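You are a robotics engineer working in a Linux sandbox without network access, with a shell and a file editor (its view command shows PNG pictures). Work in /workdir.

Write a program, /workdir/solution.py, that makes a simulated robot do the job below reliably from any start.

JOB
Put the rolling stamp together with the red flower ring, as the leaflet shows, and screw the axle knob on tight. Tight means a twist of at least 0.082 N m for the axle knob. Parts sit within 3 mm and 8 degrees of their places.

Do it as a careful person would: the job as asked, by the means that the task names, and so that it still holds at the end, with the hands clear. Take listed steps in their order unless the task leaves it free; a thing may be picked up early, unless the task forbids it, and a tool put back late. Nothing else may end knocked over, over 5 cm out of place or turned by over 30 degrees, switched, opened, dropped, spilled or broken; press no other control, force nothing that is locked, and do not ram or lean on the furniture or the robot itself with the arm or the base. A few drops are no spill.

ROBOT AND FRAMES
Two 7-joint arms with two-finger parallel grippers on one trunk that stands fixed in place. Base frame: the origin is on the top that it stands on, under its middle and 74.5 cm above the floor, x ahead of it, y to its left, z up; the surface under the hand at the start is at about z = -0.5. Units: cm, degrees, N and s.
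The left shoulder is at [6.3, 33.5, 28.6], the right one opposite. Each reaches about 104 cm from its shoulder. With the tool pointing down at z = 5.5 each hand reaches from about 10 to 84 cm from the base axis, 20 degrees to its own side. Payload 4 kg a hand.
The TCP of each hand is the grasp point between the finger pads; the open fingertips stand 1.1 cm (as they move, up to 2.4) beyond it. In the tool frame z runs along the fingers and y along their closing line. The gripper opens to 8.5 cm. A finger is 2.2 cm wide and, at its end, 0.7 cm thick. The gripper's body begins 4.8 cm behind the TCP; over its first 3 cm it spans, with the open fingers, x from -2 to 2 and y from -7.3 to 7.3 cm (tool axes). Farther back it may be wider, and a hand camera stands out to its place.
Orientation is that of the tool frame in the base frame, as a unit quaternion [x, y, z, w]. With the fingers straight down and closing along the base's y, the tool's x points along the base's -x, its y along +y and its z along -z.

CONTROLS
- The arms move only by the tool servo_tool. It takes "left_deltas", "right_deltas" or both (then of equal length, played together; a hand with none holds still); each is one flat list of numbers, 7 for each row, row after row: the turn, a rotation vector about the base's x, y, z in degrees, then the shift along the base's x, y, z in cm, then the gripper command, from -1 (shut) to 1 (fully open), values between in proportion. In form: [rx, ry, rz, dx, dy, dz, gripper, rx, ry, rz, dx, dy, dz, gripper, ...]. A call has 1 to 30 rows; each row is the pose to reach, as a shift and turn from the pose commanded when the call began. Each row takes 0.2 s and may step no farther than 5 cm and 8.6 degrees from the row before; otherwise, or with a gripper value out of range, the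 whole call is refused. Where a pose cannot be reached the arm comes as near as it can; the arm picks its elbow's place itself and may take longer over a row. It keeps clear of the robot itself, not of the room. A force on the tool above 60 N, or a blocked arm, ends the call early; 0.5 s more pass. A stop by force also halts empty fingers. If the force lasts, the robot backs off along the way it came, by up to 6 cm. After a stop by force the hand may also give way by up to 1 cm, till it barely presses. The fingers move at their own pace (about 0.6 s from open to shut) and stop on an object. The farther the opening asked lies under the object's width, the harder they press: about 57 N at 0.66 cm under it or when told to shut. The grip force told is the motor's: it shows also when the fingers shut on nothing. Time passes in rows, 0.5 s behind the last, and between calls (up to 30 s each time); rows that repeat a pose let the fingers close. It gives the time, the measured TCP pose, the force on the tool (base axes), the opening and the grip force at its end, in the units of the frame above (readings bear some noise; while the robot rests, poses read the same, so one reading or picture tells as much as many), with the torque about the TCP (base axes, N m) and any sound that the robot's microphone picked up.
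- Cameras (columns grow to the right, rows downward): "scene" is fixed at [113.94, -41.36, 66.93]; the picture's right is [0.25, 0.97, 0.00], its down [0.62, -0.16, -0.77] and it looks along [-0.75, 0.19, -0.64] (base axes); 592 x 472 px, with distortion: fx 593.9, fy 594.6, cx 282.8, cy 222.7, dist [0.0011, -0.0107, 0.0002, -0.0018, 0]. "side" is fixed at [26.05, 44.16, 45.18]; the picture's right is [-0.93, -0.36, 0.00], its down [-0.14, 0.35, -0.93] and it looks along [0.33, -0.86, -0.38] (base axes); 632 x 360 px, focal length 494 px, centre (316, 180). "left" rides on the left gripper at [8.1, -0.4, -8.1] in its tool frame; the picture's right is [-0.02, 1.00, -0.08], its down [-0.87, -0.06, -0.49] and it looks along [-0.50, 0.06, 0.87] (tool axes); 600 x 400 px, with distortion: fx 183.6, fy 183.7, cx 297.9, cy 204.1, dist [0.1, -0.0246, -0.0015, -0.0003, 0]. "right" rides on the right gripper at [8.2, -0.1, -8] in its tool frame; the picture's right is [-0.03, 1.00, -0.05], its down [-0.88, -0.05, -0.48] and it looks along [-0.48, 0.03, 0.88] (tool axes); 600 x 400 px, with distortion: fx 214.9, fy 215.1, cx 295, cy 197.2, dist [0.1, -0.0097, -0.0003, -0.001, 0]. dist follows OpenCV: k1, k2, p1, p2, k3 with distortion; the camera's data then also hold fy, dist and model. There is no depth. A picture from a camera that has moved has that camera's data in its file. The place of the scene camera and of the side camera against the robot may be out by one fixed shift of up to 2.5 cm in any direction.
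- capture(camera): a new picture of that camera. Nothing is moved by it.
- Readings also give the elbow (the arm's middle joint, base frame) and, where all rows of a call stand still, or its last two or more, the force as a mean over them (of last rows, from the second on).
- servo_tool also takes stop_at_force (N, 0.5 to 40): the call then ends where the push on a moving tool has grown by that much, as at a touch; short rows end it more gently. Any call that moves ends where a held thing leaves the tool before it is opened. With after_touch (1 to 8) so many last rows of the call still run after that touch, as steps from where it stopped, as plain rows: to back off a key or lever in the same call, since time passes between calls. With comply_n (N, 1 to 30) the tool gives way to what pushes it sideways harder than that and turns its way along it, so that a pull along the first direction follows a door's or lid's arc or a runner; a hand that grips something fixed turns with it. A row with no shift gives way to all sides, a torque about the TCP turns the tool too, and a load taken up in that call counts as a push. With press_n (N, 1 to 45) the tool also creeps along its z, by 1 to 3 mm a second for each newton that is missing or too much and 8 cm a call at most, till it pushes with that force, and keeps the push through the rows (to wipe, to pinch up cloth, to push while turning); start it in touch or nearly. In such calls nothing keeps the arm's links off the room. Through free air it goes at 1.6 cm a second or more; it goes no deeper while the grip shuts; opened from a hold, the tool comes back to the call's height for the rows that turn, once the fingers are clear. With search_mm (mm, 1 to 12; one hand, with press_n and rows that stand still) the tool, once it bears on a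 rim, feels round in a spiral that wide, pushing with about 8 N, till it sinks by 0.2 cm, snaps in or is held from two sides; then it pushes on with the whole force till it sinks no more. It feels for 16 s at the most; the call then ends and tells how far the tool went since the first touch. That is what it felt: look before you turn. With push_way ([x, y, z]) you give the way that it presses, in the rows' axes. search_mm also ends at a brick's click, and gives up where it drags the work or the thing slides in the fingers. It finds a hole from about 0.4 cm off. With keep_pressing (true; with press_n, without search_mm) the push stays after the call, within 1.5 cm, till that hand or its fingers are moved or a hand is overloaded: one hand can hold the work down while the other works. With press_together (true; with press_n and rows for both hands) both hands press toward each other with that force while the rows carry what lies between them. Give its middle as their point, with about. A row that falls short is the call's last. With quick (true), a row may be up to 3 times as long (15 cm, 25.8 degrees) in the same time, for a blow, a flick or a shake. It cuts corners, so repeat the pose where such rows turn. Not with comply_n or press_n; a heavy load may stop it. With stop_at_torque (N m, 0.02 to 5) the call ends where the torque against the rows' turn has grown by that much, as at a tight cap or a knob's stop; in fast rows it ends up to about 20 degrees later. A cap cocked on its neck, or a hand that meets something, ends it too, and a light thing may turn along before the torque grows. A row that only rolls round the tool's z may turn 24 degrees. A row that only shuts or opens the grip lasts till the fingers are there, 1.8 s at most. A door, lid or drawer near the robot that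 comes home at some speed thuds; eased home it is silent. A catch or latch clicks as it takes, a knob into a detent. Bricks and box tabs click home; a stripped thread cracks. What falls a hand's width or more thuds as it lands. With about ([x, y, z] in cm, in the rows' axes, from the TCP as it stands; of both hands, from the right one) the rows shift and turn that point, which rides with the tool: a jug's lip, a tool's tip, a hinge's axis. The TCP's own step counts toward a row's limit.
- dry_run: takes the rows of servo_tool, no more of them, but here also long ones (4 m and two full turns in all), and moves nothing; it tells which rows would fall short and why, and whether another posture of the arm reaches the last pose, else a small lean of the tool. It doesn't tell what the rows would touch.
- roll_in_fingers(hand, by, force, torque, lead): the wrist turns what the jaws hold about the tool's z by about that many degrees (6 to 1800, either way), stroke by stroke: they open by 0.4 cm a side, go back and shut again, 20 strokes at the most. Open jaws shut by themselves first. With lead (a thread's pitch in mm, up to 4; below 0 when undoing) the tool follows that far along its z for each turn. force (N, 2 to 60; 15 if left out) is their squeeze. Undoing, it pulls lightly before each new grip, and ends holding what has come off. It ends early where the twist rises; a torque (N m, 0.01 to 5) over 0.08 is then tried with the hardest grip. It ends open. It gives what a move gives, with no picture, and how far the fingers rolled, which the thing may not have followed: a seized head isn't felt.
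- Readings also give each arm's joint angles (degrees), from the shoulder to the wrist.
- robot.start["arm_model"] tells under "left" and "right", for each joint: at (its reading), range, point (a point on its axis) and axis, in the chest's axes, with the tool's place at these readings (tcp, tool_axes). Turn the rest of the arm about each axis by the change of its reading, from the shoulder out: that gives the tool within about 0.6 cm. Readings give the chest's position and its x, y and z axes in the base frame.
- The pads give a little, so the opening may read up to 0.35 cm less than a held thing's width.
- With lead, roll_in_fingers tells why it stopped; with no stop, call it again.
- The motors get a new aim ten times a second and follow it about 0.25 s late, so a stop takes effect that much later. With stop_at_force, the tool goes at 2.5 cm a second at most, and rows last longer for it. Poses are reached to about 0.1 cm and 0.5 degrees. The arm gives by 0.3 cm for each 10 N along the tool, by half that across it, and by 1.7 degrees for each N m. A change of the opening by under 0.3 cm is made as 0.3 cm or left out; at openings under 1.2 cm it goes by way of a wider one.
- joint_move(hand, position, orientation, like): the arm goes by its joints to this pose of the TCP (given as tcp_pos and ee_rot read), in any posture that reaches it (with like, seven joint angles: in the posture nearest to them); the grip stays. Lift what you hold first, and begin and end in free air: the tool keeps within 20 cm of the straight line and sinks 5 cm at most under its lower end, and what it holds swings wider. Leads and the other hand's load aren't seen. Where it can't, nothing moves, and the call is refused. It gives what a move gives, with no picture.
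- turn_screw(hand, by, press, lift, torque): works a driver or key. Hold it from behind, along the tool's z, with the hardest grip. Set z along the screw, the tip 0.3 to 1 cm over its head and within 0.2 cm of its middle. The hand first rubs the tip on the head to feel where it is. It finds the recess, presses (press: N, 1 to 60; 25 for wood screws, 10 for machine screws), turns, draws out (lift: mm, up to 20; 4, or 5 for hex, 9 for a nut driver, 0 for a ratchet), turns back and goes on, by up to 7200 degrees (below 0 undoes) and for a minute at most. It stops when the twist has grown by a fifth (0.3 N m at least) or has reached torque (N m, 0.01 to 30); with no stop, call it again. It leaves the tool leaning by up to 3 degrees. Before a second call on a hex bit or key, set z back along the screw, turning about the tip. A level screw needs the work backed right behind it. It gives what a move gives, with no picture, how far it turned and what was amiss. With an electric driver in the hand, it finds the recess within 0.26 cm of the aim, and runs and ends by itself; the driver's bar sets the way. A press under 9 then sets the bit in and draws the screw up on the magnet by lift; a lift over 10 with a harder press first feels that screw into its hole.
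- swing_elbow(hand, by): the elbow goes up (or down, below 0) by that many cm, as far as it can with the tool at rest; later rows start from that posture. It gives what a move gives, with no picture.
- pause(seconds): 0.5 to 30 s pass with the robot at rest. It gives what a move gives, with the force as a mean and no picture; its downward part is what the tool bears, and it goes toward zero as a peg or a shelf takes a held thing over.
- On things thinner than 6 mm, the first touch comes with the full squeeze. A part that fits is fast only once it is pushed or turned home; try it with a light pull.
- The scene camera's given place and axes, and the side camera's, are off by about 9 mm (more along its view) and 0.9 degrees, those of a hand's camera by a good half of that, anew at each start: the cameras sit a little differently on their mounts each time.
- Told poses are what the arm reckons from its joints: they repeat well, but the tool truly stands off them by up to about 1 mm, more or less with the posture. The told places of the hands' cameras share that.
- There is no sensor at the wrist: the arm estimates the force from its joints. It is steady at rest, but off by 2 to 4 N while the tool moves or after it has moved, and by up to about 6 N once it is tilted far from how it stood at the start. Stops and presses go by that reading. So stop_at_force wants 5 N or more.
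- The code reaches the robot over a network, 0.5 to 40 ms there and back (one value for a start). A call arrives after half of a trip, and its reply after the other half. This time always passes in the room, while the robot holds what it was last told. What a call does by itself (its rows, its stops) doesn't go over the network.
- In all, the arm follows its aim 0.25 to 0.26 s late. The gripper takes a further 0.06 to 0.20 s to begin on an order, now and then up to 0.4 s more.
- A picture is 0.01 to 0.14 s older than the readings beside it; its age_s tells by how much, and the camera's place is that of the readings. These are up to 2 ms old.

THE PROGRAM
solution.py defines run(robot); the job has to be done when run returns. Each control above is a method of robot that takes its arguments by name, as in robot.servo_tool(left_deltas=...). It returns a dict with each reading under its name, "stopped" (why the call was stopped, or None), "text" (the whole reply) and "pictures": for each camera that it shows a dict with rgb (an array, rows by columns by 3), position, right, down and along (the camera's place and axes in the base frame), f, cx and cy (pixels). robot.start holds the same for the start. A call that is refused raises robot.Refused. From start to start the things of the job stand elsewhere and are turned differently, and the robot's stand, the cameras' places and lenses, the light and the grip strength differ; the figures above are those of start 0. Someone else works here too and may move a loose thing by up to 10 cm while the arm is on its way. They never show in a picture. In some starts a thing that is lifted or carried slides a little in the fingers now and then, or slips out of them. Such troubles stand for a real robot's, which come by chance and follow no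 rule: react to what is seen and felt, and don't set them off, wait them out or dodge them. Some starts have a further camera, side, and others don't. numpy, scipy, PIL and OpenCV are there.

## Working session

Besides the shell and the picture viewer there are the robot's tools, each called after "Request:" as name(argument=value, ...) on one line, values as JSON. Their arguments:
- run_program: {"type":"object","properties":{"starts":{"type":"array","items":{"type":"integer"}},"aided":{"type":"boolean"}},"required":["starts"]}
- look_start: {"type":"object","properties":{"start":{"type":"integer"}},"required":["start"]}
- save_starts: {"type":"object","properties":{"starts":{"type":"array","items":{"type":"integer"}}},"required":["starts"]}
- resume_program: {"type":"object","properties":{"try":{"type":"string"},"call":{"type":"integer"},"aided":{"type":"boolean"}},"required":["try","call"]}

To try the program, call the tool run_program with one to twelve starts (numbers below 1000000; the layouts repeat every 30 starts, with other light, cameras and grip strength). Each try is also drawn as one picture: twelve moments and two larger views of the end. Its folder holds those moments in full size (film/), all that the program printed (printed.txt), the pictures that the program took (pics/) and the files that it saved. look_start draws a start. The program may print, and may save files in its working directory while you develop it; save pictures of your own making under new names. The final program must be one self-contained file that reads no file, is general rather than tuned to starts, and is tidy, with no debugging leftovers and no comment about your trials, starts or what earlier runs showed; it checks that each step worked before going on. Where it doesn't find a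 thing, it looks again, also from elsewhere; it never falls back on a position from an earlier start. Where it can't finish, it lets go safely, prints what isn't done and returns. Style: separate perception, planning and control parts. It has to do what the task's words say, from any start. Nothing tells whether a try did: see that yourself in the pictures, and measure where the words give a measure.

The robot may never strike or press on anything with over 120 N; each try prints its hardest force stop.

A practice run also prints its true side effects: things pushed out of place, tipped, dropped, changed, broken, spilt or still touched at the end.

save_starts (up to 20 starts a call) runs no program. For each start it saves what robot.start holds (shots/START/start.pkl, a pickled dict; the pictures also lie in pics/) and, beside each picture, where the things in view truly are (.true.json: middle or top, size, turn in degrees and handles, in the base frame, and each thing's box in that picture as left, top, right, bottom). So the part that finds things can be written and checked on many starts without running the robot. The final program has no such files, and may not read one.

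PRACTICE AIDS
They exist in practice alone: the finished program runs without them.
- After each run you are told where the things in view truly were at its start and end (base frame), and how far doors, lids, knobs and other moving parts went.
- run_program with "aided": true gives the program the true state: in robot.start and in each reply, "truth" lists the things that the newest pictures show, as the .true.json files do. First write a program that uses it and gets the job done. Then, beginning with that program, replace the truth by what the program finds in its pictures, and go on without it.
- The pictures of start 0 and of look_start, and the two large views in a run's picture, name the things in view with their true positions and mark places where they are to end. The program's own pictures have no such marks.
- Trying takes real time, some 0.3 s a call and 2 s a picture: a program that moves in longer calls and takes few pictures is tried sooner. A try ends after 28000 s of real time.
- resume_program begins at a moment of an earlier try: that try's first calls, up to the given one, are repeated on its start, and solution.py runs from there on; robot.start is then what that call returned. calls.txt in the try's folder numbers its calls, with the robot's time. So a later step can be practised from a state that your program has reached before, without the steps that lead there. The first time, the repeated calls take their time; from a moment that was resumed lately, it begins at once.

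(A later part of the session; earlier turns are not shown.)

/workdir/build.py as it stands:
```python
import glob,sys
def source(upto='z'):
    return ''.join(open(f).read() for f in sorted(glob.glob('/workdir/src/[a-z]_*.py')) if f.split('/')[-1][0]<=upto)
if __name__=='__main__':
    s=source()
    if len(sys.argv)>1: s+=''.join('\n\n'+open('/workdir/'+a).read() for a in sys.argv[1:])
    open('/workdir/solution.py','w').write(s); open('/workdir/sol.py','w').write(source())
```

Request:
run_program(starts=[212,213,214,215,216,217,218,219,220,221,222,223])

```text
start 212: the program ran to its end; ended at 586 s after 308 calls; force stops 0; side effects: none; picture: runs/053_start212/film.png
truly, at the start (base frame, cm): roller handle middle [40.0, 46.3, 3.5], turned -48.0 degrees; spacer middle [53.7, 35.8, 0.7], turned 134.0 degrees; roller drum middle [59.9, 54.4, 1.7], turned 37.0 degrees; flower ring middle [27.8, 36.7, 1.5], turned -20.0 degrees; side disc middle [21.3, 34.0, 0.8], turned 119.0 degrees; axle knob middle [53.6, 51.6, 0.8], turned 36.0 degrees; project board middle [49.2, 42.1, -0.2], turned -139.0 degrees; dot ring middle [66.6, 48.0, 1.5], turned -139.0 degrees; rolling stamp leaflet middle [72.7, 20.7, 12.7], turned -151.0 degrees
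truly, at the end (base frame, cm): roller handle middle [38.1, 36.3, 3.5], turned -79.0 degrees; spacer middle [36.7, 43.8, 1.2], turned -180.0 degrees; roller drum middle [36.7, 43.8, 3.2], turned 49.0 degrees; flower ring middle [36.6, 43.7, 3.4], turned -14.0 degrees; side disc middle [36.7, 43.8, 5.4], turned 142.0 degrees; axle knob middle [36.7, 43.8, 6.7], turned 67.0 degrees; project board middle [49.1, 42.1, -0.2], turned -139.0 degrees; dot ring middle [66.5, 48.0, 1.5], turned -139.0 degrees
the axle knob has slid in the fingers; trying again
The stamp is put together and its axle knob is tight.

start 213: the program ran to its end; ended at 534 s after 289 calls; force stops 0; side effects: none; picture: runs/053_start213/film.png
truly, at the start (base frame, cm): roller handle middle [40.8, 49.2, 3.2], turned -108.0 degrees; spacer middle [52.5, 39.4, 0.4], turned 163.0 degrees; roller drum middle [53.2, 59.1, 1.4], turned 58.0 degrees; flower ring middle [16.4, 38.3, 1.2], turned -14.0 degrees; side disc middle [28.0, 31.7, 0.5], turned 61.0 degrees; axle knob middle [19.2, 45.8, 0.5], turned 59.0 degrees; project board middle [42.4, 47.7, -0.5], turned -151.0 degrees; dot ring middle [60.7, 49.7, 1.2], turned -151.0 degrees; rolling stamp leaflet middle [63.0, 23.2, 12.4], turned -147.0 degrees
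truly, at the end (base frame, cm): roller handle middle [40.9, 49.1, 3.2], turned -109.0 degrees; spacer middle [43.4, 56.3, 0.9], turned 172.0 degrees; roller drum middle [43.3, 56.3, 2.9], turned 47.0 degrees; flower ring middle [43.3, 56.3, 3.1], turned -9.0 degrees; side disc middle [43.3, 56.3, 5.1], turned 82.0 degrees; axle knob middle [43.4, 56.3, 6.4], turned 37.0 degrees; project board middle [42.4, 47.7, -0.5], turned -151.0 degrees; dot ring middle [60.7, 49.7, 1.2], turned -151.0 degrees; rolling stamp leaflet middle [63.0, 23.2, 12.4], turned -147.0 degrees
The stamp is put together and its axle knob is tight.

start 214: the program ran to its end; ended at 640 s after 338 calls; force stops 0; side effects: none; picture: runs/053_start214/film.png
truly, at the start (base frame, cm): roller handle middle [48.3, 15.3, 3.5], turned -176.0 degrees; spacer middle [53.3, 23.3, 0.6], turned 145.0 degrees; roller drum middle [21.9, 28.3, 1.7], turned 31.0 degrees; flower ring middle [68.6, 26.9, 1.4], turned -12.0 degrees; side disc middle [25.9, 12.0, 0.7], turned 44.0 degrees; axle knob middle [23.1, 16.9, 0.8], turned -38.0 degrees; rolling stamp leaflet middle [51.7, -4.1, 12.7], turned -174.0 degrees; project board middle [44.6, 24.8, -0.2], turned -169.0 degrees
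truly, at the end (base frame, cm): roller handle middle [48.3, 15.4, 3.5], turned -177.0 degrees; spacer middle [55.9, 15.8, 1.1], turned 101.0 degrees; roller drum middle [55.9, 15.8, 3.2], turned 33.0 degrees; flower ring middle [56.0, 15.7, 3.3], turned -53.0 degrees; side disc middle [55.9, 15.8, 5.3], turned 91.0 degrees; axle knob middle [55.9, 15.8, 6.7], turned -36.0 degrees; rolling stamp leaflet middle [51.7, -4.1, 12.7], turned -174.0 degrees; project board middle [44.6, 24.8, -0.2], turned -169.0 degrees
the left hand did not arrive (stopped in row 7 (left hand): the held thing left the tool; the commanded pose is now the measured one); trying again
the drum is not on the axle; trying again
The stamp is put together and its axle knob is tight.

start 215: the program ran to its end; ended at 528 s after 275 calls; force stops 0; side effects: none; picture: runs/053_start215/film.png
truly, at the start (base frame, cm): roller handle middle [55.3, -5.8, 3.5], turned 178.0 degrees; spacer middle [76.7, -18.8, 0.7], turned -166.0 degrees; roller drum middle [71.8, -13.0, 1.7], turned 0.0 degrees; flower ring middle [49.0, -13.4, 1.5], turned -171.0 degrees; side disc middle [52.7, -20.1, 0.8], turned 6.0 degrees; axle knob middle [40.5, -13.7, 0.8], turned -161.0 degrees; rolling stamp leaflet middle [42.6, -40.0, 12.7], turned 148.0 degrees; project board middle [59.3, -13.6, -0.2], turned 145.0 degrees; dot ring middle [69.3, -29.1, 1.5], turned 145.0 degrees
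truly, at the end (base frame, cm): roller handle middle [55.3, -5.8, 3.5], turned 177.0 degrees; roller drum middle [62.9, -6.2, 3.2], turned 33.0 degrees; flower ring middle [63.0, -6.2, 3.4], turned -145.0 degrees; side disc middle [62.9, -6.2, 5.4], turned 39.0 degrees; axle knob middle [62.9, -6.2, 6.7], turned -142.0 degrees; rolling stamp leaflet middle [42.6, -40.0, 12.7], turned 148.0 degrees; project board middle [59.3, -13.5, -0.2], turned 145.0 degrees; dot ring middle [69.3, -29.0, 1.5], turned 145.0 degrees
The stamp is put together and its axle knob is tight.

start 216: the program ran to its end; ended at 545 s after 286 calls; force stops 0; side effects: none; picture: runs/053_start216/film.png
truly, at the start (base frame, cm): roller handle middle [43.9, 51.3, 3.5], turned 40.0 degrees; spacer middle [61.5, 63.4, 0.7], turned -74.0 degrees; roller drum middle [20.5, 44.6, 1.8], turned 108.0 degrees; flower ring middle [30.2, 53.7, 1.5], turned -52.0 degrees; side disc middle [34.0, 32.6, 0.8], turned -53.0 degrees; axle knob middle [51.3, 42.8, 0.9], turned 28.0 degrees; project board middle [41.3, 49.1, -0.1], turned -143.0 degrees; dot ring middle [59.1, 53.9, 1.5], turned -143.0 degrees; rolling stamp leaflet middle [45.4, 17.9, 12.8], turned -140.0 degrees
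truly, at the end (base frame, cm): roller handle middle [42.1, 45.9, 3.5], turned -110.0 degrees; spacer middle [44.7, 53.2, 1.2], turned -82.0 degrees; roller drum middle [44.6, 53.1, 3.3], turned 91.0 degrees; flower ring middle [44.6, 53.1, 3.4], turned -78.0 degrees; side disc middle [44.7, 53.1, 5.4], turned 16.0 degrees; axle knob middle [44.7, 53.1, 6.7], turned 41.0 degrees; project board middle [41.3, 49.1, -0.1], turned -143.0 degrees; rolling stamp leaflet middle [45.4, 17.9, 12.8], turned -140.0 degrees; dot ring middle [59.1, 53.9, 1.5], turned -143.0 degrees
The stamp is put together and its axle knob is tight.

start 217: the program ran to its end; ended at 535 s after 279 calls; force stops 0; side effects: none; picture: runs/053_start217/film.png
truly, at the start (base frame, cm): roller handle middle [52.0, 30.1, 3.6], turned 21.0 degrees; spacer middle [79.0, 21.2, 0.1], turned 81.0 degrees; roller drum middle [30.1, 22.7, 1.8], turned 10.0 degrees; flower ring middle [51.3, 39.4, 1.6], turned 116.0 degrees; side disc middle [32.5, 14.1, 0.9], turned 170.0 degrees; axle knob middle [67.3, 37.8, 0.9], turned 178.0 degrees; rolling stamp leaflet middle [59.2, -1.7, 12.8], turned -165.0 degrees; project board middle [51.8, 31.2, -0.1], turned -161.0 degrees
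truly, at the end (base frame, cm): roller handle middle [47.0, 26.1, 3.6], turned -54.0 degrees; spacer middle [42.5, 32.3, 1.3], turned 109.0 degrees; roller drum middle [42.5, 32.3, 3.3], turned 113.0 degrees; flower ring middle [42.5, 32.3, 3.5], turned 125.0 degrees; side disc middle [42.5, 32.3, 5.5], turned -136.0 degrees; axle knob middle [42.5, 32.3, 6.8], turned -164.0 degrees; rolling stamp leaflet middle [59.2, -1.7, 12.8], turned -165.0 degrees; project board middle [51.9, 31.2, -0.1], turned -161.0 degrees
The stamp is put together and its axle knob is tight.

start 218: the program ran to its end; ended at 534 s after 274 calls; force stops 0; side effects: none; picture: runs/053_start218/film.png
truly, at the start (base frame, cm): roller handle middle [79.3, -29.4, 3.5], turned 153.0 degrees; spacer middle [46.0, -32.3, 0.7], turned 49.0 degrees; roller drum middle [74.0, -42.5, 1.7], turned 10.0 degrees; flower ring middle [56.3, -11.2, 1.5], turned 159.0 degrees; side disc middle [49.6, -21.4, 0.8], turned -139.0 degrees; axle knob middle [34.3, -10.4, 0.8], turned 91.0 degrees; rolling stamp leaflet middle [41.3, -51.4, 12.8], turned 134.0 degrees; project board middle [54.8, -25.2, -0.2], turned 142.0 degrees; dot ring middle [63.8, -41.3, 1.5], turned 142.0 degrees
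truly, at the end (base frame, cm): roller handle middle [67.0, -28.0, 3.5], turned 152.0 degrees; spacer middle [73.8, -31.6, 1.2], turned 74.0 degrees; roller drum middle [73.8, -31.6, 3.2], turned 43.0 degrees; flower ring middle [73.8, -31.6, 3.4], turned 160.0 degrees; side disc middle [73.7, -31.6, 5.4], turned -121.0 degrees; axle knob middle [73.8, -31.6, 6.7], turned 80.0 degrees; rolling stamp leaflet middle [41.3, -51.4, 12.8], turned 134.0 degrees; project board middle [54.9, -25.2, -0.2], turned 142.0 degrees; dot ring middle [63.8, -41.3, 1.5], turned 142.0 degrees
The stamp is put together and its axle knob is tight.

start 219: the program ran to its end; ended at 514 s after 273 calls; force stops 0; side effects: none; picture: runs/053_start219/film.png
truly, at the start (base frame, cm): roller handle middle [51.2, 24.1, 3.7], turned -147.0 degrees; spacer middle [65.7, 26.5, 0.9], turned 113.0 degrees; roller drum middle [71.4, 36.0, 1.9], turned -125.0 degrees; flower ring middle [34.1, 29.6, 1.7], turned 38.0 degrees; side disc middle [54.1, 10.7, 1.0], turned 56.0 degrees; axle knob middle [51.0, 32.9, 1.0], turned 131.0 degrees; rolling stamp leaflet middle [53.8, -4.9, 13.0], turned -174.0 degrees; project board middle [54.3, 22.2, 0.0], turned -172.0 degrees
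truly, at the end (base frame, cm): roller handle middle [51.2, 24.1, 3.7], turned -149.0 degrees; spacer middle [57.8, 28.1, 1.4], turned 97.0 degrees; roller drum middle [57.8, 28.0, 3.4], turned -151.0 degrees; flower ring middle [57.9, 28.0, 3.6], turned 73.0 degrees; side disc middle [57.8, 28.0, 5.6], turned 59.0 degrees; axle knob middle [57.8, 28.0, 6.9], turned 113.0 degrees; rolling stamp leaflet middle [53.8, -4.9, 13.0], turned -174.0 degrees; project board middle [54.3, 22.2, 0.0], turned -172.0 degrees
the axle knob has slid in the fingers; trying again
The stamp is put together and its axle knob is tight.

start 220: the program ran to its end; ended at 508 s after 266 calls; force stops 0; side effects: none; picture: runs/053_start220/film.png
truly, at the start (base frame, cm): roller handle middle [46.0, -15.2, 3.3], turned 22.0 degrees; spacer middle [65.6, -30.7, 0.5], turned 28.0 degrees; roller drum middle [65.1, -20.9, 1.5], turned -79.0 degrees; flower ring middle [45.2, -34.1, 1.3], turned -94.0 degrees; side disc middle [30.6, -22.3, 0.6], turned 168.0 degrees; axle knob middle [71.1, -37.7, 0.6], turned 122.0 degrees; rolling stamp leaflet middle [32.3, -48.9, 12.6], turned 133.0 degrees; dot ring middle [62.1, -43.5, 1.3], turned 140.0 degrees; project board middle [53.5, -27.2, -0.4], turned 140.0 degrees
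truly, at the end (base frame, cm): roller handle middle [44.3, -15.0, 3.3], turned 35.0 degrees; spacer middle [38.0, -19.5, 1.0], turned -8.0 degrees; roller drum middle [38.0, -19.5, 3.0], turned -125.0 degrees; flower ring middle [38.0, -19.4, 3.2], turned -131.0 degrees; side disc middle [38.1, -19.5, 5.2], turned 171.0 degrees; axle knob middle [38.0, -19.5, 6.5], turned 98.0 degrees; rolling stamp leaflet middle [32.3, -48.9, 12.6], turned 133.0 degrees; project board middle [53.5, -27.3, -0.4], turned 140.0 degrees; dot ring middle [62.1, -43.5, 1.3], turned 140.0 degrees
The stamp is put together and its axle knob is tight.

start 221: the program ran to its end; ended at 555 s after 297 calls; force stops 0; side effects: none; picture: runs/053_start221/film.png
truly, at the start (base frame, cm): roller handle middle [60.6, -5.8, 3.8], turned -132.0 degrees; spacer middle [85.8, -18.7, 1.0], turned 36.0 degrees; roller drum middle [67.1, -22.1, 2.0], turned 153.0 degrees; flower ring middle [48.5, 2.5, 1.8], turned 110.0 degrees; side disc middle [43.6, -3.9, 1.1], turned -137.0 degrees; axle knob middle [82.8, -16.2, 1.1], turned -141.0 degrees; rolling stamp leaflet middle [41.8, -40.7, 13.0], turned 150.0 degrees; project board middle [66.0, -18.7, 0.1], turned 142.0 degrees
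truly, at the end (base frame, cm): roller handle middle [58.0, -8.7, 3.8], turned -163.0 degrees; spacer middle [65.3, -6.5, 1.5], turned 108.0 degrees; roller drum middle [65.3, -6.5, 3.5], turned -149.0 degrees; flower ring middle [65.3, -6.4, 3.7], turned 138.0 degrees; side disc middle [65.3, -6.5, 5.7], turned -108.0 degrees; axle knob middle [65.3, -6.4, 7.0], turned -140.0 degrees; rolling stamp leaflet middle [41.8, -40.7, 13.0], turned 150.0 degrees; project board middle [66.0, -18.7, 0.1], turned 142.0 degrees
The stamp is put together and its axle knob is tight.

start 222: the program ran to its end; ended at 522 s after 280 calls; force stops 0; side effects: none; picture: runs/053_start222/film.png
truly, at the start (base frame, cm): roller handle middle [44.2, 20.8, 3.9], turned -114.0 degrees; spacer middle [53.3, 25.0, 1.1], turned 77.0 degrees; roller drum middle [64.9, 29.6, 2.1], turned -15.0 degrees; flower ring middle [17.0, 21.9, 1.9], turned 84.0 degrees; side disc middle [35.0, 9.3, 1.2], turned 93.0 degrees; axle knob middle [26.7, 29.5, 1.2], turned -75.0 degrees; rolling stamp leaflet middle [36.4, -12.8, 13.1], turned -169.0 degrees; project board middle [41.6, 18.3, 0.2], turned 178.0 degrees; dot ring middle [58.3, 10.7, 1.9], turned 178.0 degrees
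truly, at the end (base frame, cm): roller handle middle [44.3, 20.7, 3.9], turned -115.0 degrees; spacer middle [47.5, 27.6, 1.6], turned 94.0 degrees; roller drum middle [47.6, 27.6, 3.6], turned -4.0 degrees; flower ring middle [47.6, 27.6, 3.8], turned 134.0 degrees; side disc middle [47.5, 27.6, 5.8], turned 139.0 degrees; axle knob middle [47.5, 27.6, 7.1], turned -56.0 degrees; rolling stamp leaflet middle [36.4, -12.8, 13.1], turned -169.0 degrees; project board middle [41.6, 18.3, 0.2], turned 178.0 degrees
The stamp is put together and its axle knob is tight.

start 223: the program ran to its end; ended at 654 s after 346 calls; force stops 0; side effects: none; picture: runs/053_start223/film.png
truly, at the start (base frame, cm): roller handle middle [25.4, 51.2, 3.9], turned -147.0 degrees; spacer middle [60.8, 63.4, 1.0], turned -123.0 degrees; roller drum middle [32.5, 41.1, 2.1], turned -97.0 degrees; flower ring middle [43.1, 34.8, 1.9], turned -48.0 degrees; side disc middle [22.3, 40.2, 1.1], turned 91.0 degrees; axle knob middle [32.3, 29.9, 1.2], turned -4.0 degrees; rolling stamp leaflet middle [55.5, 15.4, 13.1], turned -150.0 degrees; project board middle [40.3, 46.0, 0.2], turned -153.0 degrees; dot ring middle [58.6, 47.6, 1.9], turned -153.0 degrees
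truly, at the end (base frame, cm): roller handle middle [44.1, 53.6, 3.9], turned -118.0 degrees; spacer middle [47.7, 60.4, 1.5], turned -144.0 degrees; roller drum middle [47.7, 60.4, 3.6], turned -63.0 degrees; flower ring middle [47.7, 60.4, 3.8], turned -45.0 degrees; side disc middle [47.7, 60.4, 5.7], turned 75.0 degrees; axle knob middle [47.7, 60.4, 7.1], turned 71.0 degrees; project board middle [40.3, 46.0, 0.2], turned -153.0 degrees; dot ring middle [58.6, 47.6, 1.9], turned -153.0 degrees; rolling stamp leaflet middle [55.5, 15.4, 13.1], turned -150.0 degrees
The stamp is put together and its axle knob is tight.
```

View /workdir/runs/053_start215/film.png

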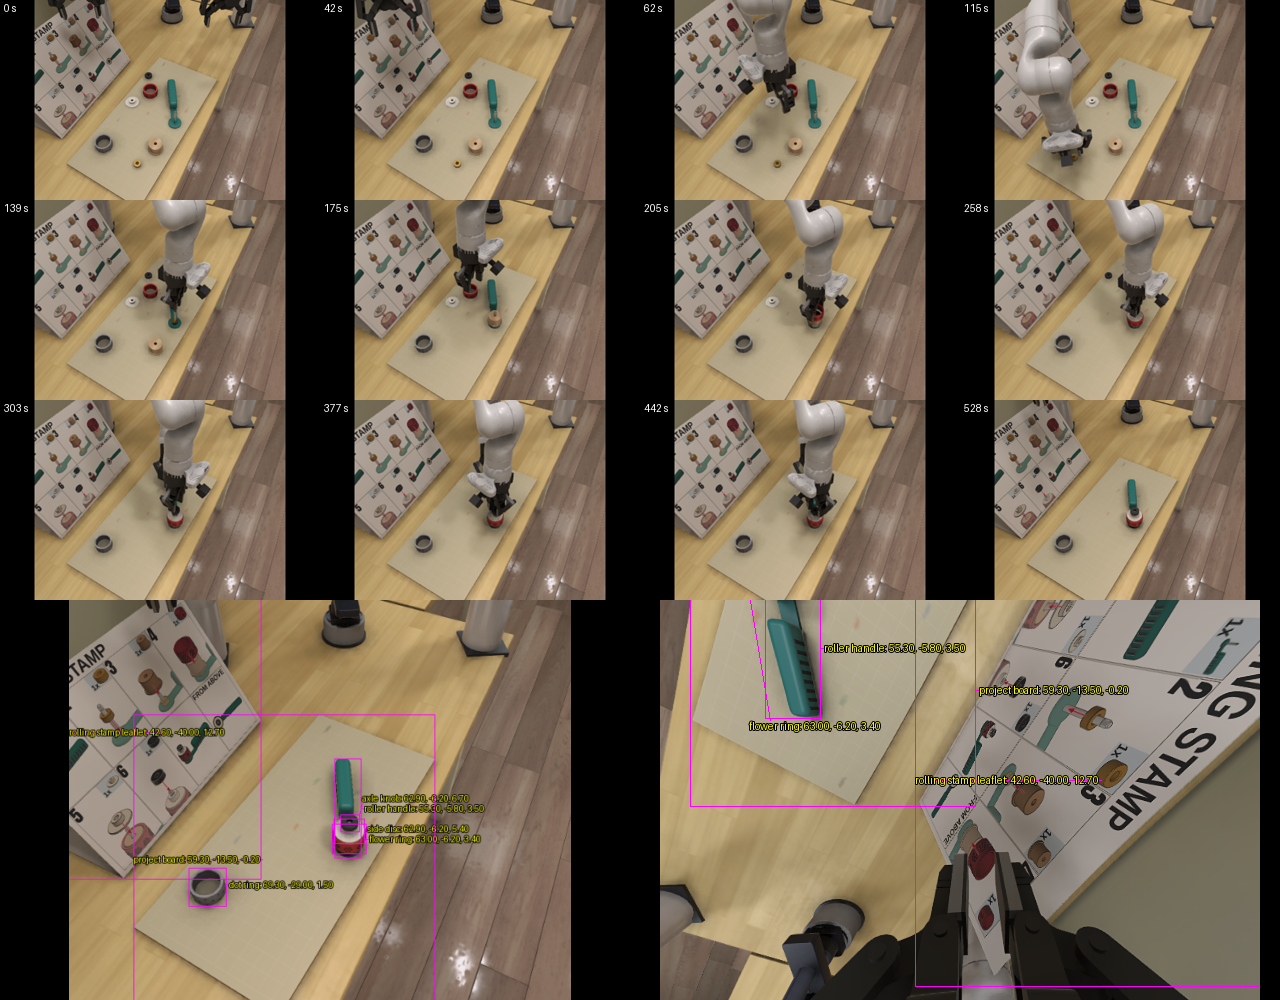

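Request:
run_program(starts=[224,225,226,227,228,229,230,231,232,233,234,235])

```text
start 224: the program ran to its end; ended at 522 s after 280 calls; force stops 0; side effects: none; picture: runs/054_start224/film.png
truly, at the start (base frame, cm): roller handle middle [36.9, 45.1, 3.4], turned -91.0 degrees; spacer middle [52.8, 45.2, 0.6], turned 149.0 degrees; roller drum middle [43.6, 31.0, 1.6], turned -137.0 degrees; flower ring middle [60.4, 62.0, 1.4], turned 113.0 degrees; side disc middle [27.7, 21.0, 0.7], turned 88.0 degrees; axle knob middle [21.8, 27.8, 0.7], turned -90.0 degrees; rolling stamp leaflet middle [54.9, 10.7, 12.7], turned -137.0 degrees; project board middle [43.4, 43.7, -0.3], turned -143.0 degrees; dot ring middle [61.2, 48.3, 1.4], turned -143.0 degrees
truly, at the end (base frame, cm): roller handle middle [36.5, 45.0, 3.4], turned -95.0 degrees; spacer middle [37.1, 52.6, 1.1], turned 177.0 degrees; roller drum middle [37.2, 52.6, 3.1], turned -105.0 degrees; flower ring middle [37.2, 52.5, 3.3], turned 122.0 degrees; side disc middle [37.2, 52.6, 5.3], turned 160.0 degrees; axle knob middle [37.2, 52.6, 6.6], turned -38.0 degrees; project board middle [43.4, 43.7, -0.3], turned -143.0 degrees; dot ring middle [61.2, 48.3, 1.4], turned -143.0 degrees; rolling stamp leaflet middle [54.9, 10.7, 12.7], turned -137.0 degrees
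The stamp is put together and its axle knob is tight.

start 225: the program ran to its end; ended at 527 s after 279 calls; force stops 0; side effects: none; picture: runs/054_start225/film.png
truly, at the start (base frame, cm): roller handle middle [64.0, 12.8, 4.0], turned 17.0 degrees; spacer middle [84.8, 15.1, 1.2], turned -123.0 degrees; roller drum middle [50.4, 29.7, 2.2], turned -48.0 degrees; flower ring middle [61.1, 22.5, 2.0], turned 142.0 degrees; side disc middle [45.9, 11.0, 1.3], turned 125.0 degrees; axle knob middle [53.7, 4.7, 1.3], turned -167.0 degrees; rolling stamp leaflet middle [60.4, -10.5, 13.2], turned -179.0 degrees; project board middle [62.4, 16.6, 0.3], turned 178.0 degrees
truly, at the end (base frame, cm): roller handle middle [46.4, 21.7, 4.0], turned -43.0 degrees; spacer middle [40.8, 26.9, 1.7], turned -83.0 degrees; roller drum middle [40.8, 27.0, 3.7], turned -22.0 degrees; flower ring middle [40.7, 26.9, 3.9], turned 175.0 degrees; side disc middle [40.8, 26.9, 5.9], turned -178.0 degrees; axle knob middle [40.8, 27.0, 7.2], turned -105.0 degrees; rolling stamp leaflet middle [60.4, -10.5, 13.2], turned -179.0 degrees; project board middle [62.4, 16.6, 0.3], turned 178.0 degrees
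The stamp is put together and its axle knob is tight.

start 226: the program ran to its end; ended at 545 s after 294 calls; force stops 0; side effects: none; picture: runs/054_start226/film.png
truly, at the start (base frame, cm): roller handle middle [77.0, -20.3, 3.8], turned 134.0 degrees; spacer middle [66.8, -25.4, 0.9], turned -44.0 degrees; roller drum middle [58.8, -3.8, 2.0], turned -84.0 degrees; flower ring middle [60.3, -27.8, 1.8], turned -109.0 degrees; side disc middle [42.7, 6.8, 0.9], turned -179.0 degrees; axle knob middle [58.1, -19.6, 1.1], turned 18.0 degrees; rolling stamp leaflet middle [49.1, -44.8, 13.0], turned 149.0 degrees; project board middle [61.5, -17.0, 0.1], turned 152.0 degrees
truly, at the end (base frame, cm): roller handle middle [60.8, -13.7, 3.8], turned 163.0 degrees; spacer middle [68.2, -15.9, 1.4], turned -11.0 degrees; roller drum middle [68.2, -15.9, 3.5], turned -73.0 degrees; flower ring middle [68.2, -15.8, 3.7], turned -75.0 degrees; side disc middle [68.2, -15.9, 5.6], turned -111.0 degrees; axle knob middle [68.2, -15.9, 7.0], turned 31.0 degrees; rolling stamp leaflet middle [49.1, -44.8, 13.0], turned 149.0 degrees; project board middle [61.6, -17.0, 0.1], turned 151.0 degrees
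The stamp is put together and its axle knob is tight.

start 227: the program ran to its end; ended at 535 s after 286 calls; force stops 0; side effects: none; picture: runs/054_start227/film.png
truly, at the start (base frame, cm): roller handle middle [44.8, 29.8, 3.7], turned -102.0 degrees; spacer middle [91.7, 44.4, 0.9], turned -67.0 degrees; roller drum middle [47.8, 12.6, 1.9], turned 21.0 degrees; flower ring middle [69.4, 28.4, 1.7], turned -138.0 degrees; side disc middle [60.1, 41.0, 1.0], turned -129.0 degrees; axle knob middle [70.7, 41.8, 1.0], turned -39.0 degrees; rolling stamp leaflet middle [64.3, 0.0, 13.0], turned -167.0 degrees
truly, at the end (base frame, cm): roller handle middle [48.6, 27.9, 3.7], turned -72.0 degrees; spacer middle [46.2, 35.2, 1.4], turned -49.0 degrees; roller drum middle [46.2, 35.3, 3.4], turned 74.0 degrees; flower ring middle [46.2, 35.3, 3.6], turned -107.0 degrees; side disc middle [46.2, 35.2, 5.6], turned -115.0 degrees; axle knob middle [46.2, 35.2, 6.9], turned -22.0 degrees
The stamp is put together and its axle knob is tight.

start 228: the program ran to its end; ended at 517 s after 271 calls; force stops 0; side effects: none; picture: runs/054_start228/film.png
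truly, at the start (base frame, cm): roller handle middle [50.1, 29.5, 4.0], turned -4.0 degrees; spacer middle [50.9, 8.9, 1.1], turned 154.0 degrees; roller drum middle [72.5, 25.0, 2.2], turned -122.0 degrees; flower ring middle [29.9, 20.9, 1.9], turned -74.0 degrees; side disc middle [35.0, 28.5, 1.2], turned 22.0 degrees; axle knob middle [58.4, 17.0, 1.3], turned -89.0 degrees; rolling stamp leaflet middle [54.1, -10.9, 13.2], turned -176.0 degrees; project board middle [47.7, 17.0, 0.3], turned -177.0 degrees; dot ring middle [65.1, 11.0, 1.9], turned -177.0 degrees
truly, at the end (base frame, cm): roller handle middle [43.1, 18.6, 4.0], turned -100.0 degrees; spacer middle [44.4, 26.2, 1.6], turned -177.0 degrees; roller drum middle [44.4, 26.2, 3.7], turned -109.0 degrees; flower ring middle [44.4, 26.2, 3.8], turned 7.0 degrees; side disc middle [44.4, 26.2, 5.8], turned 73.0 degrees; axle knob middle [44.5, 26.2, 7.2], turned -61.0 degrees; rolling stamp leaflet middle [54.1, -10.9, 13.2], turned -176.0 degrees; project board middle [47.7, 17.0, 0.3], turned -177.0 degrees
the handle has been moved; trying again
The stamp is put together and its axle knob is tight.

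start 229: the program ran to its end; ended at 518 s after 263 calls; force stops 0; side effects: none; picture: runs/054_start229/film.png
truly, at the start (base frame, cm): roller handle middle [40.4, 22.1, 3.4], turned -31.0 degrees; spacer middle [54.9, 9.3, 0.6], turned -73.0 degrees; roller drum middle [20.7, 28.0, 1.6], turned 122.0 degrees; flower ring middle [65.3, 23.8, 1.4], turned 58.0 degrees; side disc middle [22.2, 9.3, 0.7], turned 150.0 degrees; axle knob middle [68.9, 16.8, 0.7], turned 127.0 degrees; rolling stamp leaflet middle [36.9, -11.5, 12.6], turned 170.0 degrees; project board middle [47.6, 19.3, -0.3], turned 178.0 degrees; dot ring middle [64.4, 11.9, 1.4], turned 178.0 degrees
truly, at the end (base frame, cm): roller handle middle [40.0, 22.1, 3.4], turned -33.0 degrees; spacer middle [33.5, 26.2, 1.1], turned -8.0 degrees; roller drum middle [33.5, 26.2, 3.1], turned -167.0 degrees; flower ring middle [33.4, 26.2, 3.3], turned 105.0 degrees; side disc middle [33.6, 26.3, 5.3], turned -165.0 degrees; axle knob middle [33.6, 26.2, 6.6], turned 171.0 degrees; rolling stamp leaflet middle [36.9, -11.5, 12.6], turned 170.0 degrees; project board middle [47.6, 19.3, -0.3], turned 178.0 degrees
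The stamp is put together and its axle knob is tight.

start 230: the program ran to its end; ended at 538 s after 279 calls; force stops 0; side effects: none; picture: runs/054_start230/film.png
truly, at the start (base frame, cm): roller handle middle [50.9, -27.2, 3.4], turned 21.0 degrees; spacer middle [55.8, -41.2, 0.6], turned -162.0 degrees; roller drum middle [39.8, -14.2, 1.6], turned -178.0 degrees; flower ring middle [70.5, -36.5, 1.4], turned -145.0 degrees; side disc middle [45.1, -10.2, 0.5], turned -60.0 degrees; axle knob middle [37.1, -36.2, 0.7], turned -113.0 degrees; rolling stamp leaflet middle [29.3, -52.4, 12.6], turned 131.0 degrees; dot ring middle [56.7, -49.4, 1.4], turned 137.0 degrees; project board middle [49.1, -32.7, -0.3], turned 137.0 degrees
truly, at the end (base frame, cm): roller handle middle [45.0, -23.8, 3.4], turned 50.0 degrees; spacer middle [40.1, -29.7, 1.1], turned 175.0 degrees; roller drum middle [40.1, -29.7, 3.1], turned 126.0 degrees; flower ring middle [40.1, -29.6, 3.3], turned -170.0 degrees; side disc middle [40.1, -29.6, 5.3], turned -115.0 degrees; axle knob middle [40.1, -29.7, 6.6], turned 156.0 degrees; rolling stamp leaflet middle [29.3, -52.4, 12.6], turned 131.0 degrees; dot ring middle [56.7, -49.4, 1.4], turned 137.0 degrees; project board middle [49.1, -32.7, -0.3], turned 137.0 degrees
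the side disc has slid in the fingers; trying again
The stamp is put together and its axle knob is tight.

start 231: the program ran to its end; ended at 598 s after 316 calls; force stops 0; side effects: none; picture: runs/054_start231/film.png
truly, at the start (base frame, cm): roller handle middle [63.4, -19.8, 3.3], turned -165.0 degrees; spacer middle [49.7, -10.6, 0.4], turned 68.0 degrees; roller drum middle [39.1, -19.6, 1.5], turned 25.0 degrees; flower ring middle [51.3, -28.4, 1.2], turned -4.0 degrees; side disc middle [28.5, -14.2, 0.5], turned 67.0 degrees; axle knob middle [38.0, -29.4, 0.6], turned 139.0 degrees; rolling stamp leaflet middle [31.1, -47.3, 12.5], turned 130.0 degrees; dot ring middle [61.5, -42.7, 1.2], turned 139.0 degrees; project board middle [53.3, -26.2, -0.4], turned 139.0 degrees
truly, at the end (base frame, cm): roller handle middle [61.0, -22.4, 3.3], turned 149.0 degrees; spacer middle [67.5, -26.4, 0.9], turned 72.0 degrees; roller drum middle [67.5, -26.4, 3.0], turned 32.0 degrees; flower ring middle [67.6, -26.4, 3.1], turned 10.0 degrees; side disc middle [67.5, -26.3, 5.1], turned 92.0 degrees; axle knob middle [67.5, -26.4, 6.5], turned 158.0 degrees; rolling stamp leaflet middle [31.1, -47.3, 12.5], turned 130.0 degrees; dot ring middle [61.5, -42.7, 1.2], turned 139.0 degrees; project board middle [53.3, -26.2, -0.4], turned 139.0 degrees
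the right hand did not arrive (stopped in row 5 (right hand): the held thing left the tool; the commanded pose is now the measured one); trying again
The stamp is put together and its axle knob is tight.

start 232: the program ran to its end; ended at 541 s after 282 calls; force stops 0; side effects: none; picture: runs/054_start232/film.png
truly, at the start (base frame, cm): roller handle middle [64.4, -23.9, 3.1], turned 134.0 degrees; spacer middle [51.3, -4.3, 0.3], turned -63.0 degrees; roller drum middle [80.1, -27.3, 1.3], turned -179.0 degrees; flower ring middle [66.3, -15.0, 1.1], turned -3.0 degrees; side disc middle [38.3, -1.5, -0.3], turned 115.0 degrees; axle knob middle [52.7, -7.4, 0.4], turned 23.0 degrees; rolling stamp leaflet middle [35.5, -44.8, 12.3], turned 156.0 degrees; dot ring middle [70.9, -41.2, 1.1], turned 144.0 degrees; project board middle [61.1, -25.7, -0.6], turned 144.0 degrees
truly, at the end (base frame, cm): roller handle middle [64.3, -24.2, 3.1], turned 132.0 degrees; spacer middle [69.5, -29.8, 0.8], turned -155.0 degrees; roller drum middle [69.5, -29.9, 2.8], turned -164.0 degrees; flower ring middle [69.5, -29.9, 3.0], turned -3.0 degrees; side disc middle [69.5, -29.8, 5.0], turned 82.0 degrees; axle knob middle [69.5, -29.8, 6.3], turned 13.0 degrees; rolling stamp leaflet middle [35.5, -44.8, 12.3], turned 156.0 degrees; project board middle [61.1, -25.7, -0.6], turned 144.0 degrees
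The stamp is put together and its axle knob is tight.

start 233: the program ran to its end; ended at 545 s after 289 calls; force stops 0; side effects: none; picture: runs/054_start233/film.png
truly, at the start (base frame, cm): roller handle middle [46.7, 45.0, 3.4], turned 99.0 degrees; spacer middle [50.5, 52.1, 0.5], turned 18.0 degrees; roller drum middle [27.3, 38.9, 1.6], turned 88.0 degrees; flower ring middle [61.8, 62.6, 1.3], turned -36.0 degrees; side disc middle [55.5, 35.9, 0.6], turned -66.0 degrees; axle knob middle [21.1, 30.0, 0.7], turned 90.0 degrees; project board middle [45.6, 40.3, -0.3], turned -150.0 degrees; dot ring middle [63.8, 42.8, 1.3], turned -150.0 degrees; rolling stamp leaflet middle [64.5, 16.4, 12.6], turned -157.0 degrees
truly, at the end (base frame, cm): roller handle middle [36.6, 26.0, 3.4], turned -119.0 degrees; roller drum middle [40.3, 32.7, 3.1], turned 116.0 degrees; flower ring middle [40.3, 32.6, 3.2], turned -49.0 degrees; side disc middle [40.4, 32.7, 5.2], turned -56.0 degrees; axle knob middle [40.3, 32.7, 6.5], turned 101.0 degrees; project board middle [45.6, 40.3, -0.3], turned -150.0 degrees
The stamp is put together and its axle knob is tight.

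start 234: the program ran to its end; ended at 562 s after 291 calls; force stops 0; side effects: none; picture: runs/054_start234/film.png
truly, at the start (base frame, cm): roller handle middle [62.0, -36.2, 3.1], turned -155.0 degrees; spacer middle [69.1, -38.5, 0.3], turned 158.0 degrees; roller drum middle [74.0, -43.4, 1.3], turned -19.0 degrees; flower ring middle [51.2, -15.9, 1.1], turned 11.0 degrees; side disc middle [40.6, -37.5, 0.4], turned 42.0 degrees; axle knob middle [36.5, -8.2, 0.4], turned 119.0 degrees; rolling stamp leaflet middle [28.3, -52.4, 12.3], turned 129.0 degrees; dot ring middle [55.5, -48.5, 1.1], turned 132.0 degrees; project board middle [49.4, -31.2, -0.6], turned 132.0 degrees
truly, at the end (base frame, cm): roller handle middle [55.9, -32.4, 3.1], turned 174.0 degrees; spacer middle [63.5, -33.1, 0.8], turned -153.0 degrees; roller drum middle [63.5, -33.1, 2.8], turned 33.0 degrees; flower ring middle [63.5, -33.1, 3.0], turned 33.0 degrees; side disc middle [63.5, -33.2, 5.0], turned 93.0 degrees; axle knob middle [63.5, -33.2, 6.3], turned 123.0 degrees; rolling stamp leaflet middle [28.3, -52.4, 12.3], turned 129.0 degrees; dot ring middle [55.5, -48.5, 1.1], turned 132.0 degrees; project board middle [49.4, -31.1, -0.6], turned 132.0 degrees
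The stamp is put together and its axle knob is tight.

start 235: the program ran to its end; ended at 582 s after 296 calls; force stops 0; side effects: none; picture: runs/054_start235/film.png
truly, at the start (base frame, cm): roller handle middle [66.0, 36.1, 3.8], turned 133.0 degrees; spacer middle [50.5, 38.0, 0.9], turned 114.0 degrees; roller drum middle [49.8, 17.5, 2.0], turned 38.0 degrees; flower ring middle [38.4, 34.6, 1.7], turned -147.0 degrees; side disc middle [27.9, 22.2, 1.0], turned -156.0 degrees; axle knob middle [43.5, 24.5, 1.1], turned 31.0 degrees; rolling stamp leaflet middle [40.9, -6.5, 13.0], turned -164.0 degrees; project board middle [46.7, 25.1, 0.1], turned -172.0 degrees; dot ring middle [64.6, 20.7, 1.7], turned -172.0 degrees
truly, at the end (base frame, cm): roller handle middle [62.8, 28.3, 3.8], turned -167.0 degrees; spacer middle [70.3, 30.0, 1.4], turned 170.0 degrees; roller drum middle [70.2, 30.0, 3.5], turned 120.0 degrees; flower ring middle [70.3, 30.0, 3.6], turned -86.0 degrees; side disc middle [70.2, 30.0, 5.6], turned -67.0 degrees; axle knob middle [70.2, 30.0, 7.0], turned 110.0 degrees; rolling stamp leaflet middle [40.9, -6.5, 13.0], turned -164.0 degrees; project board middle [46.8, 25.1, 0.1], turned -172.0 degrees; dot ring middle [64.6, 20.7, 1.7], turned -172.0 degrees
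The stamp is put together and its axle knob is tight.
```

Request:
run_program(starts=[236,237,238,239,240,241])

```text
start 236: the program ran to its end; ended at 555 s after 294 calls; force stops 0; side effects: none; picture: runs/055_start236/film.png
truly, at the start (base frame, cm): roller handle middle [59.7, 24.0, 3.9], turned 19.0 degrees; spacer middle [63.4, 4.2, 1.0], turned 78.0 degrees; roller drum middle [44.4, 25.8, 2.1], turned -131.0 degrees; flower ring middle [86.1, 5.8, 1.9], turned -157.0 degrees; side disc middle [38.5, 9.6, 1.1], turned -28.0 degrees; axle knob middle [81.2, 16.5, 1.2], turned 156.0 degrees; rolling stamp leaflet middle [57.1, -17.7, 13.1], turned -168.0 degrees; project board middle [62.0, 16.1, 0.2], turned 171.0 degrees
truly, at the end (base frame, cm): roller handle middle [54.2, 14.5, 3.9], turned -72.0 degrees; spacer middle [51.8, 21.8, 1.5], turned 113.0 degrees; roller drum middle [51.8, 21.8, 3.6], turned -116.0 degrees; flower ring middle [51.9, 21.8, 3.8], turned -163.0 degrees; side disc middle [51.8, 21.8, 5.7], turned 13.0 degrees; axle knob middle [51.8, 21.8, 7.1], turned 174.0 degrees; rolling stamp leaflet middle [57.1, -17.7, 13.1], turned -168.0 degrees
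The stamp is put together and its axle knob is tight.

start 237: the program ran to its end; ended at 507 s after 260 calls; force stops 0; side effects: none; picture: runs/055_start237/film.png
truly, at the start (base frame, cm): roller handle middle [43.0, 23.7, 3.9], turned -24.0 degrees; spacer middle [75.0, 23.3, 1.0], turned -119.0 degrees; roller drum middle [61.7, 21.8, 2.1], turned -34.0 degrees; flower ring middle [25.4, 25.3, 1.9], turned 140.0 degrees; side disc middle [26.7, 10.0, 1.1], turned -81.0 degrees; axle knob middle [63.3, 27.5, 1.2], turned 64.0 degrees; rolling stamp leaflet middle [47.7, -12.2, 13.1], turned -167.0 degrees; project board middle [48.7, 19.0, 0.2], turned -172.0 degrees; dot ring middle [66.5, 14.4, 1.9], turned -172.0 degrees
truly, at the end (base frame, cm): roller handle middle [40.3, 15.3, 3.9], turned -48.0 degrees; spacer middle [35.2, 21.0, 1.5], turned -89.0 degrees; roller drum middle [35.2, 21.0, 3.6], turned -2.0 degrees; flower ring middle [35.2, 21.0, 3.8], turned -148.0 degrees; side disc middle [35.2, 21.0, 5.7], turned -12.0 degrees; axle knob middle [35.2, 21.0, 7.1], turned 97.0 degrees; rolling stamp leaflet middle [47.7, -12.2, 13.1], turned -167.0 degrees; project board middle [48.7, 19.0, 0.2], turned -172.0 degrees
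The stamp is put together and its axle knob is tight.

start 238: the program ran to its end; ended at 550 s after 286 calls; force stops 0; side effects: none; picture: runs/055_start238/film.png
truly, at the start (base frame, cm): roller handle middle [41.6, 33.7, 3.8], turned 160.0 degrees; spacer middle [64.6, 41.5, 0.9], turned 62.0 degrees; roller drum middle [64.9, 29.1, 2.0], turned -134.0 degrees; flower ring middle [44.4, 18.7, 1.8], turned 136.0 degrees; side disc middle [52.4, 24.5, 1.0], turned -174.0 degrees; axle knob middle [25.4, 22.8, 1.1], turned -152.0 degrees; rolling stamp leaflet middle [46.2, -4.3, 13.0], turned -172.0 degrees; project board middle [50.1, 29.1, 0.1], turned -179.0 degrees
truly, at the end (base frame, cm): roller handle middle [39.9, 27.1, 3.8], turned -157.0 degrees; spacer middle [47.0, 30.0, 1.4], turned 23.0 degrees; roller drum middle [47.0, 30.1, 3.5], turned -130.0 degrees; flower ring middle [46.9, 30.1, 3.7], turned 131.0 degrees; side disc middle [47.0, 30.1, 5.6], turned 178.0 degrees; axle knob middle [47.0, 30.1, 7.0], turned -122.0 degrees; rolling stamp leaflet middle [46.2, -4.3, 13.0], turned -172.0 degrees; project board middle [50.1, 29.1, 0.1], turned -179.0 degrees
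The stamp is put together and its axle knob is tight.

start 239: the program ran to its end; ended at 552 s after 282 calls; force stops 0; side effects: none; picture: runs/055_start239/film.png
truly, at the start (base frame, cm): roller handle middle [47.2, 12.8, 3.8], turned 151.0 degrees; spacer middle [64.1, 3.7, 1.0], turned -172.0 degrees; roller drum middle [82.5, 13.8, 2.0], turned -172.0 degrees; flower ring middle [34.3, 27.4, 1.8], turned 110.0 degrees; side disc middle [51.2, 25.9, 1.1], turned 69.0 degrees; axle knob middle [67.8, 26.6, 1.1], turned 89.0 degrees; rolling stamp leaflet middle [52.1, -16.6, 13.0], turned -170.0 degrees; project board middle [59.6, 14.8, 0.1], turned 173.0 degrees
truly, at the end (base frame, cm): roller handle middle [54.1, 12.8, 3.8], turned 162.0 degrees; spacer middle [61.4, 10.4, 1.5], turned 148.0 degrees; roller drum middle [61.4, 10.4, 3.5], turned 134.0 degrees; flower ring middle [61.4, 10.4, 3.7], turned 82.0 degrees; side disc middle [61.4, 10.4, 5.7], turned 11.0 degrees; axle knob middle [61.4, 10.4, 7.0], turned 46.0 degrees; rolling stamp leaflet middle [52.1, -16.6, 13.0], turned -170.0 degrees
The stamp is put together and its axle knob is tight.

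start 240: the program ran to its end; ended at 500 s after 260 calls; force stops 0; side effects: none; picture: runs/055_start240/film.png
truly, at the start (base frame, cm): roller handle middle [52.4, -22.5, 3.5], turned 109.0 degrees; spacer middle [66.9, -46.3, 0.7], turned 84.0 degrees; roller drum middle [34.6, -14.4, 1.7], turned -53.0 degrees; flower ring middle [42.9, -33.2, 1.5], turned -170.0 degrees; side disc middle [25.9, -19.9, 0.8], turned 165.0 degrees; axle knob middle [67.2, -32.6, 0.8], turned -97.0 degrees; rolling stamp leaflet middle [33.9, -54.2, 12.7], turned 137.0 degrees; dot ring middle [57.4, -48.9, 1.5], turned 130.0 degrees; project board middle [51.9, -31.4, -0.2], turned 130.0 degrees
truly, at the end (base frame, cm): roller handle middle [52.4, -22.6, 3.5], turned 109.0 degrees; spacer middle [54.9, -29.9, 1.2], turned 115.0 degrees; roller drum middle [54.8, -29.9, 3.2], turned -67.0 degrees; flower ring middle [54.8, -29.9, 3.4], turned -151.0 degrees; side disc middle [54.9, -29.9, 5.4], turned 159.0 degrees; axle knob middle [54.9, -29.8, 6.7], turned -75.0 degrees; rolling stamp leaflet middle [33.9, -54.2, 12.7], turned 137.0 degrees; project board middle [51.9, -31.3, -0.2], turned 130.0 degrees; dot ring middle [57.4, -48.9, 1.5], turned 130.0 degrees
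The stamp is put together and its axle knob is tight.

start 241: the program ran to its end; ended at 478 s after 246 calls; force stops 0; side effects: none; picture: runs/055_start241/film.png
truly, at the start (base frame, cm): roller handle middle [55.0, -21.0, 3.9], turned -35.0 degrees; spacer middle [69.5, -9.8, 0.7], turned 68.0 degrees; roller drum middle [88.3, -22.8, 2.1], turned 16.0 degrees; flower ring middle [56.0, -6.7, 1.9], turned -5.0 degrees; side disc middle [40.8, -5.6, 1.2], turned 160.0 degrees; axle knob middle [51.1, 0.6, 1.2], turned -49.0 degrees; rolling stamp leaflet middle [45.9, -44.2, 13.1], turned 149.0 degrees; project board middle [60.5, -20.5, 0.2], turned 148.0 degrees; dot ring middle [71.2, -35.4, 1.9], turned 148.0 degrees
truly, at the end (base frame, cm): roller handle middle [41.8, -15.4, 3.9], turned 160.0 degrees; spacer middle [69.5, -9.8, 0.7], turned 68.0 degrees; roller drum middle [88.3, -22.8, 2.1], turned 16.0 degrees; flower ring middle [56.0, -6.7, 1.9], turned -5.0 degrees; side disc middle [40.8, -5.6, 1.2], turned 160.0 degrees; axle knob middle [51.1, 0.6, 1.2], turned -49.0 degrees; rolling stamp leaflet middle [45.9, -44.2, 13.1], turned 149.0 degrees; project board middle [60.5, -20.5, 0.2], turned 148.0 degrees
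the spacer was not found; trying again
the spacer was not found; trying again
the spacer was not found; trying again
the spacer was not found; trying again
the spacer was not found; trying again
the spacer was not found; trying again
the spacer was not found; trying again
the spacer was not found. Not done: putting on the spacer, putting on the drum, putting on the flower ring, putting on the side disc, putting on the axle knob, screwing the axle knob tight.
```

```bash
cd /workdir && md5sum solution.py runs/054_start224/solution.py runs/055_start236/solution.py; grep -nE "open\(|pickle|truth|imwrite" solution.py; grep -n "#" solution.py | grep -v "# ===\|# ---" | cut -c1-130 | tail -32
```

```text
a3c871380377ea03ecc58303823bacb4  solution.py
a3c871380377ea03ecc58303823bacb4  runs/054_start224/solution.py
a3c871380377ea03ecc58303823bacb4  runs/055_start236/solution.py
142:    give: float = 0.0       # how much farther they may have to go, if it is soft
143:    along: float = 0.0      # how far from its axis, along x, it is taken
174:LEAFLET_PRINT = (   # dark spots on its face: cm to the right of its middle, and up from its foot
199:# Perception: pictures, outlines and fits
229:        self.doubt = 2.5 if tool is None else 0.9   # how far off, in cm, it may place a thing
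376:    group: np.ndarray       # edges of one group grow or shrink together
510:# Perception: finding things on the table
694:        self.places = {}        # of the handle and of the parts that lie about
695:        self.stacked = {}       # the parts on the axle, from the bottom up, with the heights of their feet
821:# Planning: reach, clearance and routes
826:HIGH = 34.0     # a TCP height at which the hand clears everything on the table
921:        radii = np.minimum(3.7 + norm(links - self.shoulder) / 15, 5.5)     # the elbow may stray sideways
939:    doubt: float            # of the leaflet's place
995:# Planning: looks, grips and places to work at
998:UNDER_CAMERA = vec(8.2, 0, 9)   # a spot of the tool's frame that the camera sees straight along the fingers
1000:GRIP_SKEWS = (0, 15, -15, 30, -30)     # between the jaws and the handle's sides
1003:FREE_STRIP = 35.0   # this far beside the board's middle the leaflet reaches, so there is no wall
1117:    heading: float          # of the hand that puts the parts on
1118:    hold: Pose              # of the hand that keeps the handle from turning
1119:    stroke: tuple           # the headings from and to which the knob is turned
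1199:# Control: one arm
1213:        self.aim = self.tool                # what the arm was last told
1327:# Control: the job
1330:SURVEY = (  # where along the board to look, and the swing and tilt of the hand for it
1334:HEIGHT_DOUBT = 0.2  # of heights that have been seen but not yet felt
1335:SLIDE = 2.0     # how far a part may have slid down and still be in the fingers
1336:TIGHT = 0.2     # well over the twist asked for, as the arm feels it only roughly
1337:TRY_TURN = 30   # the twist rises and falls as the fingers slide round a tight knob: this far it peaks once
1349:        self.height_error = 0.0         # how much higher than seen the first part is felt
1350:        self.part = self.held = None    # what the worker holds, and its place in the tool's frame
1351:        self.held_mark = None           # where its outline lay in the picture when it was taken
1540:            worker.go(pose, step=0.3, stop_at_force=6)      # the force is too rough to trust one stop
```

```bash
cd /workdir && python build.py dev_log.py && head -60 runs/055_start241/calls.txt | tr '\n' ';'
```

```text
1 3.3 s servo_tool;2 4.2 s servo_tool;3 5.1 s servo_tool;4 6.0 s servo_tool;5 13.7 s joint_move;6 14.7 s servo_tool;7 14.7 s capture;8 22.6 s joint_move;9 23.5 s servo_tool;10 23.5 s capture;11 41.7 s servo_tool;12 45.2 s servo_tool;13 45.2 s capture;14 48.8 s servo_tool;15 48.9 s capture;16 50.5 s swing_elbow;17 52.4 s servo_tool;18 52.5 s capture;19 55.8 s servo_tool;20 55.9 s capture;21 59.1 s servo_tool;22 59.1 s capture;23 62.3 s servo_tool;24 62.3 s capture;25 64.3 s servo_tool;26 64.3 s capture;27 67.9 s servo_tool;28 67.9 s capture;29 101.2 s servo_tool;30 101.3 s capture;31 103.0 s servo_tool;32 103.1 s capture;33 104.8 s servo_tool;34 106.6 s servo_tool;35 108.4 s servo_tool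;36 120.0 s servo_tool;37 122.7 s servo_tool;38 124.2 s servo_tool;39 125.2 s servo_tool;40 126.5 s servo_tool;41 131.4 s servo_tool;42 131.4 s capture;43 133.4 s servo_tool;44 133.4 s capture;45 137.0 s servo_tool;46 137.0 s capture;47 140.4 s servo_tool;48 140.4 s capture;49 143.8 s servo_tool;50 143.8 s capture;51 147.1 s servo_tool;52 147.1 s capture;53 149.1 s servo_tool;54 149.1 s capture;55 151.7 s servo_tool;56 151.7 s capture;57 153.9 s servo_tool;58 153.9 s capture;59 156.7 s servo_tool;60 156.7 s capture;
```

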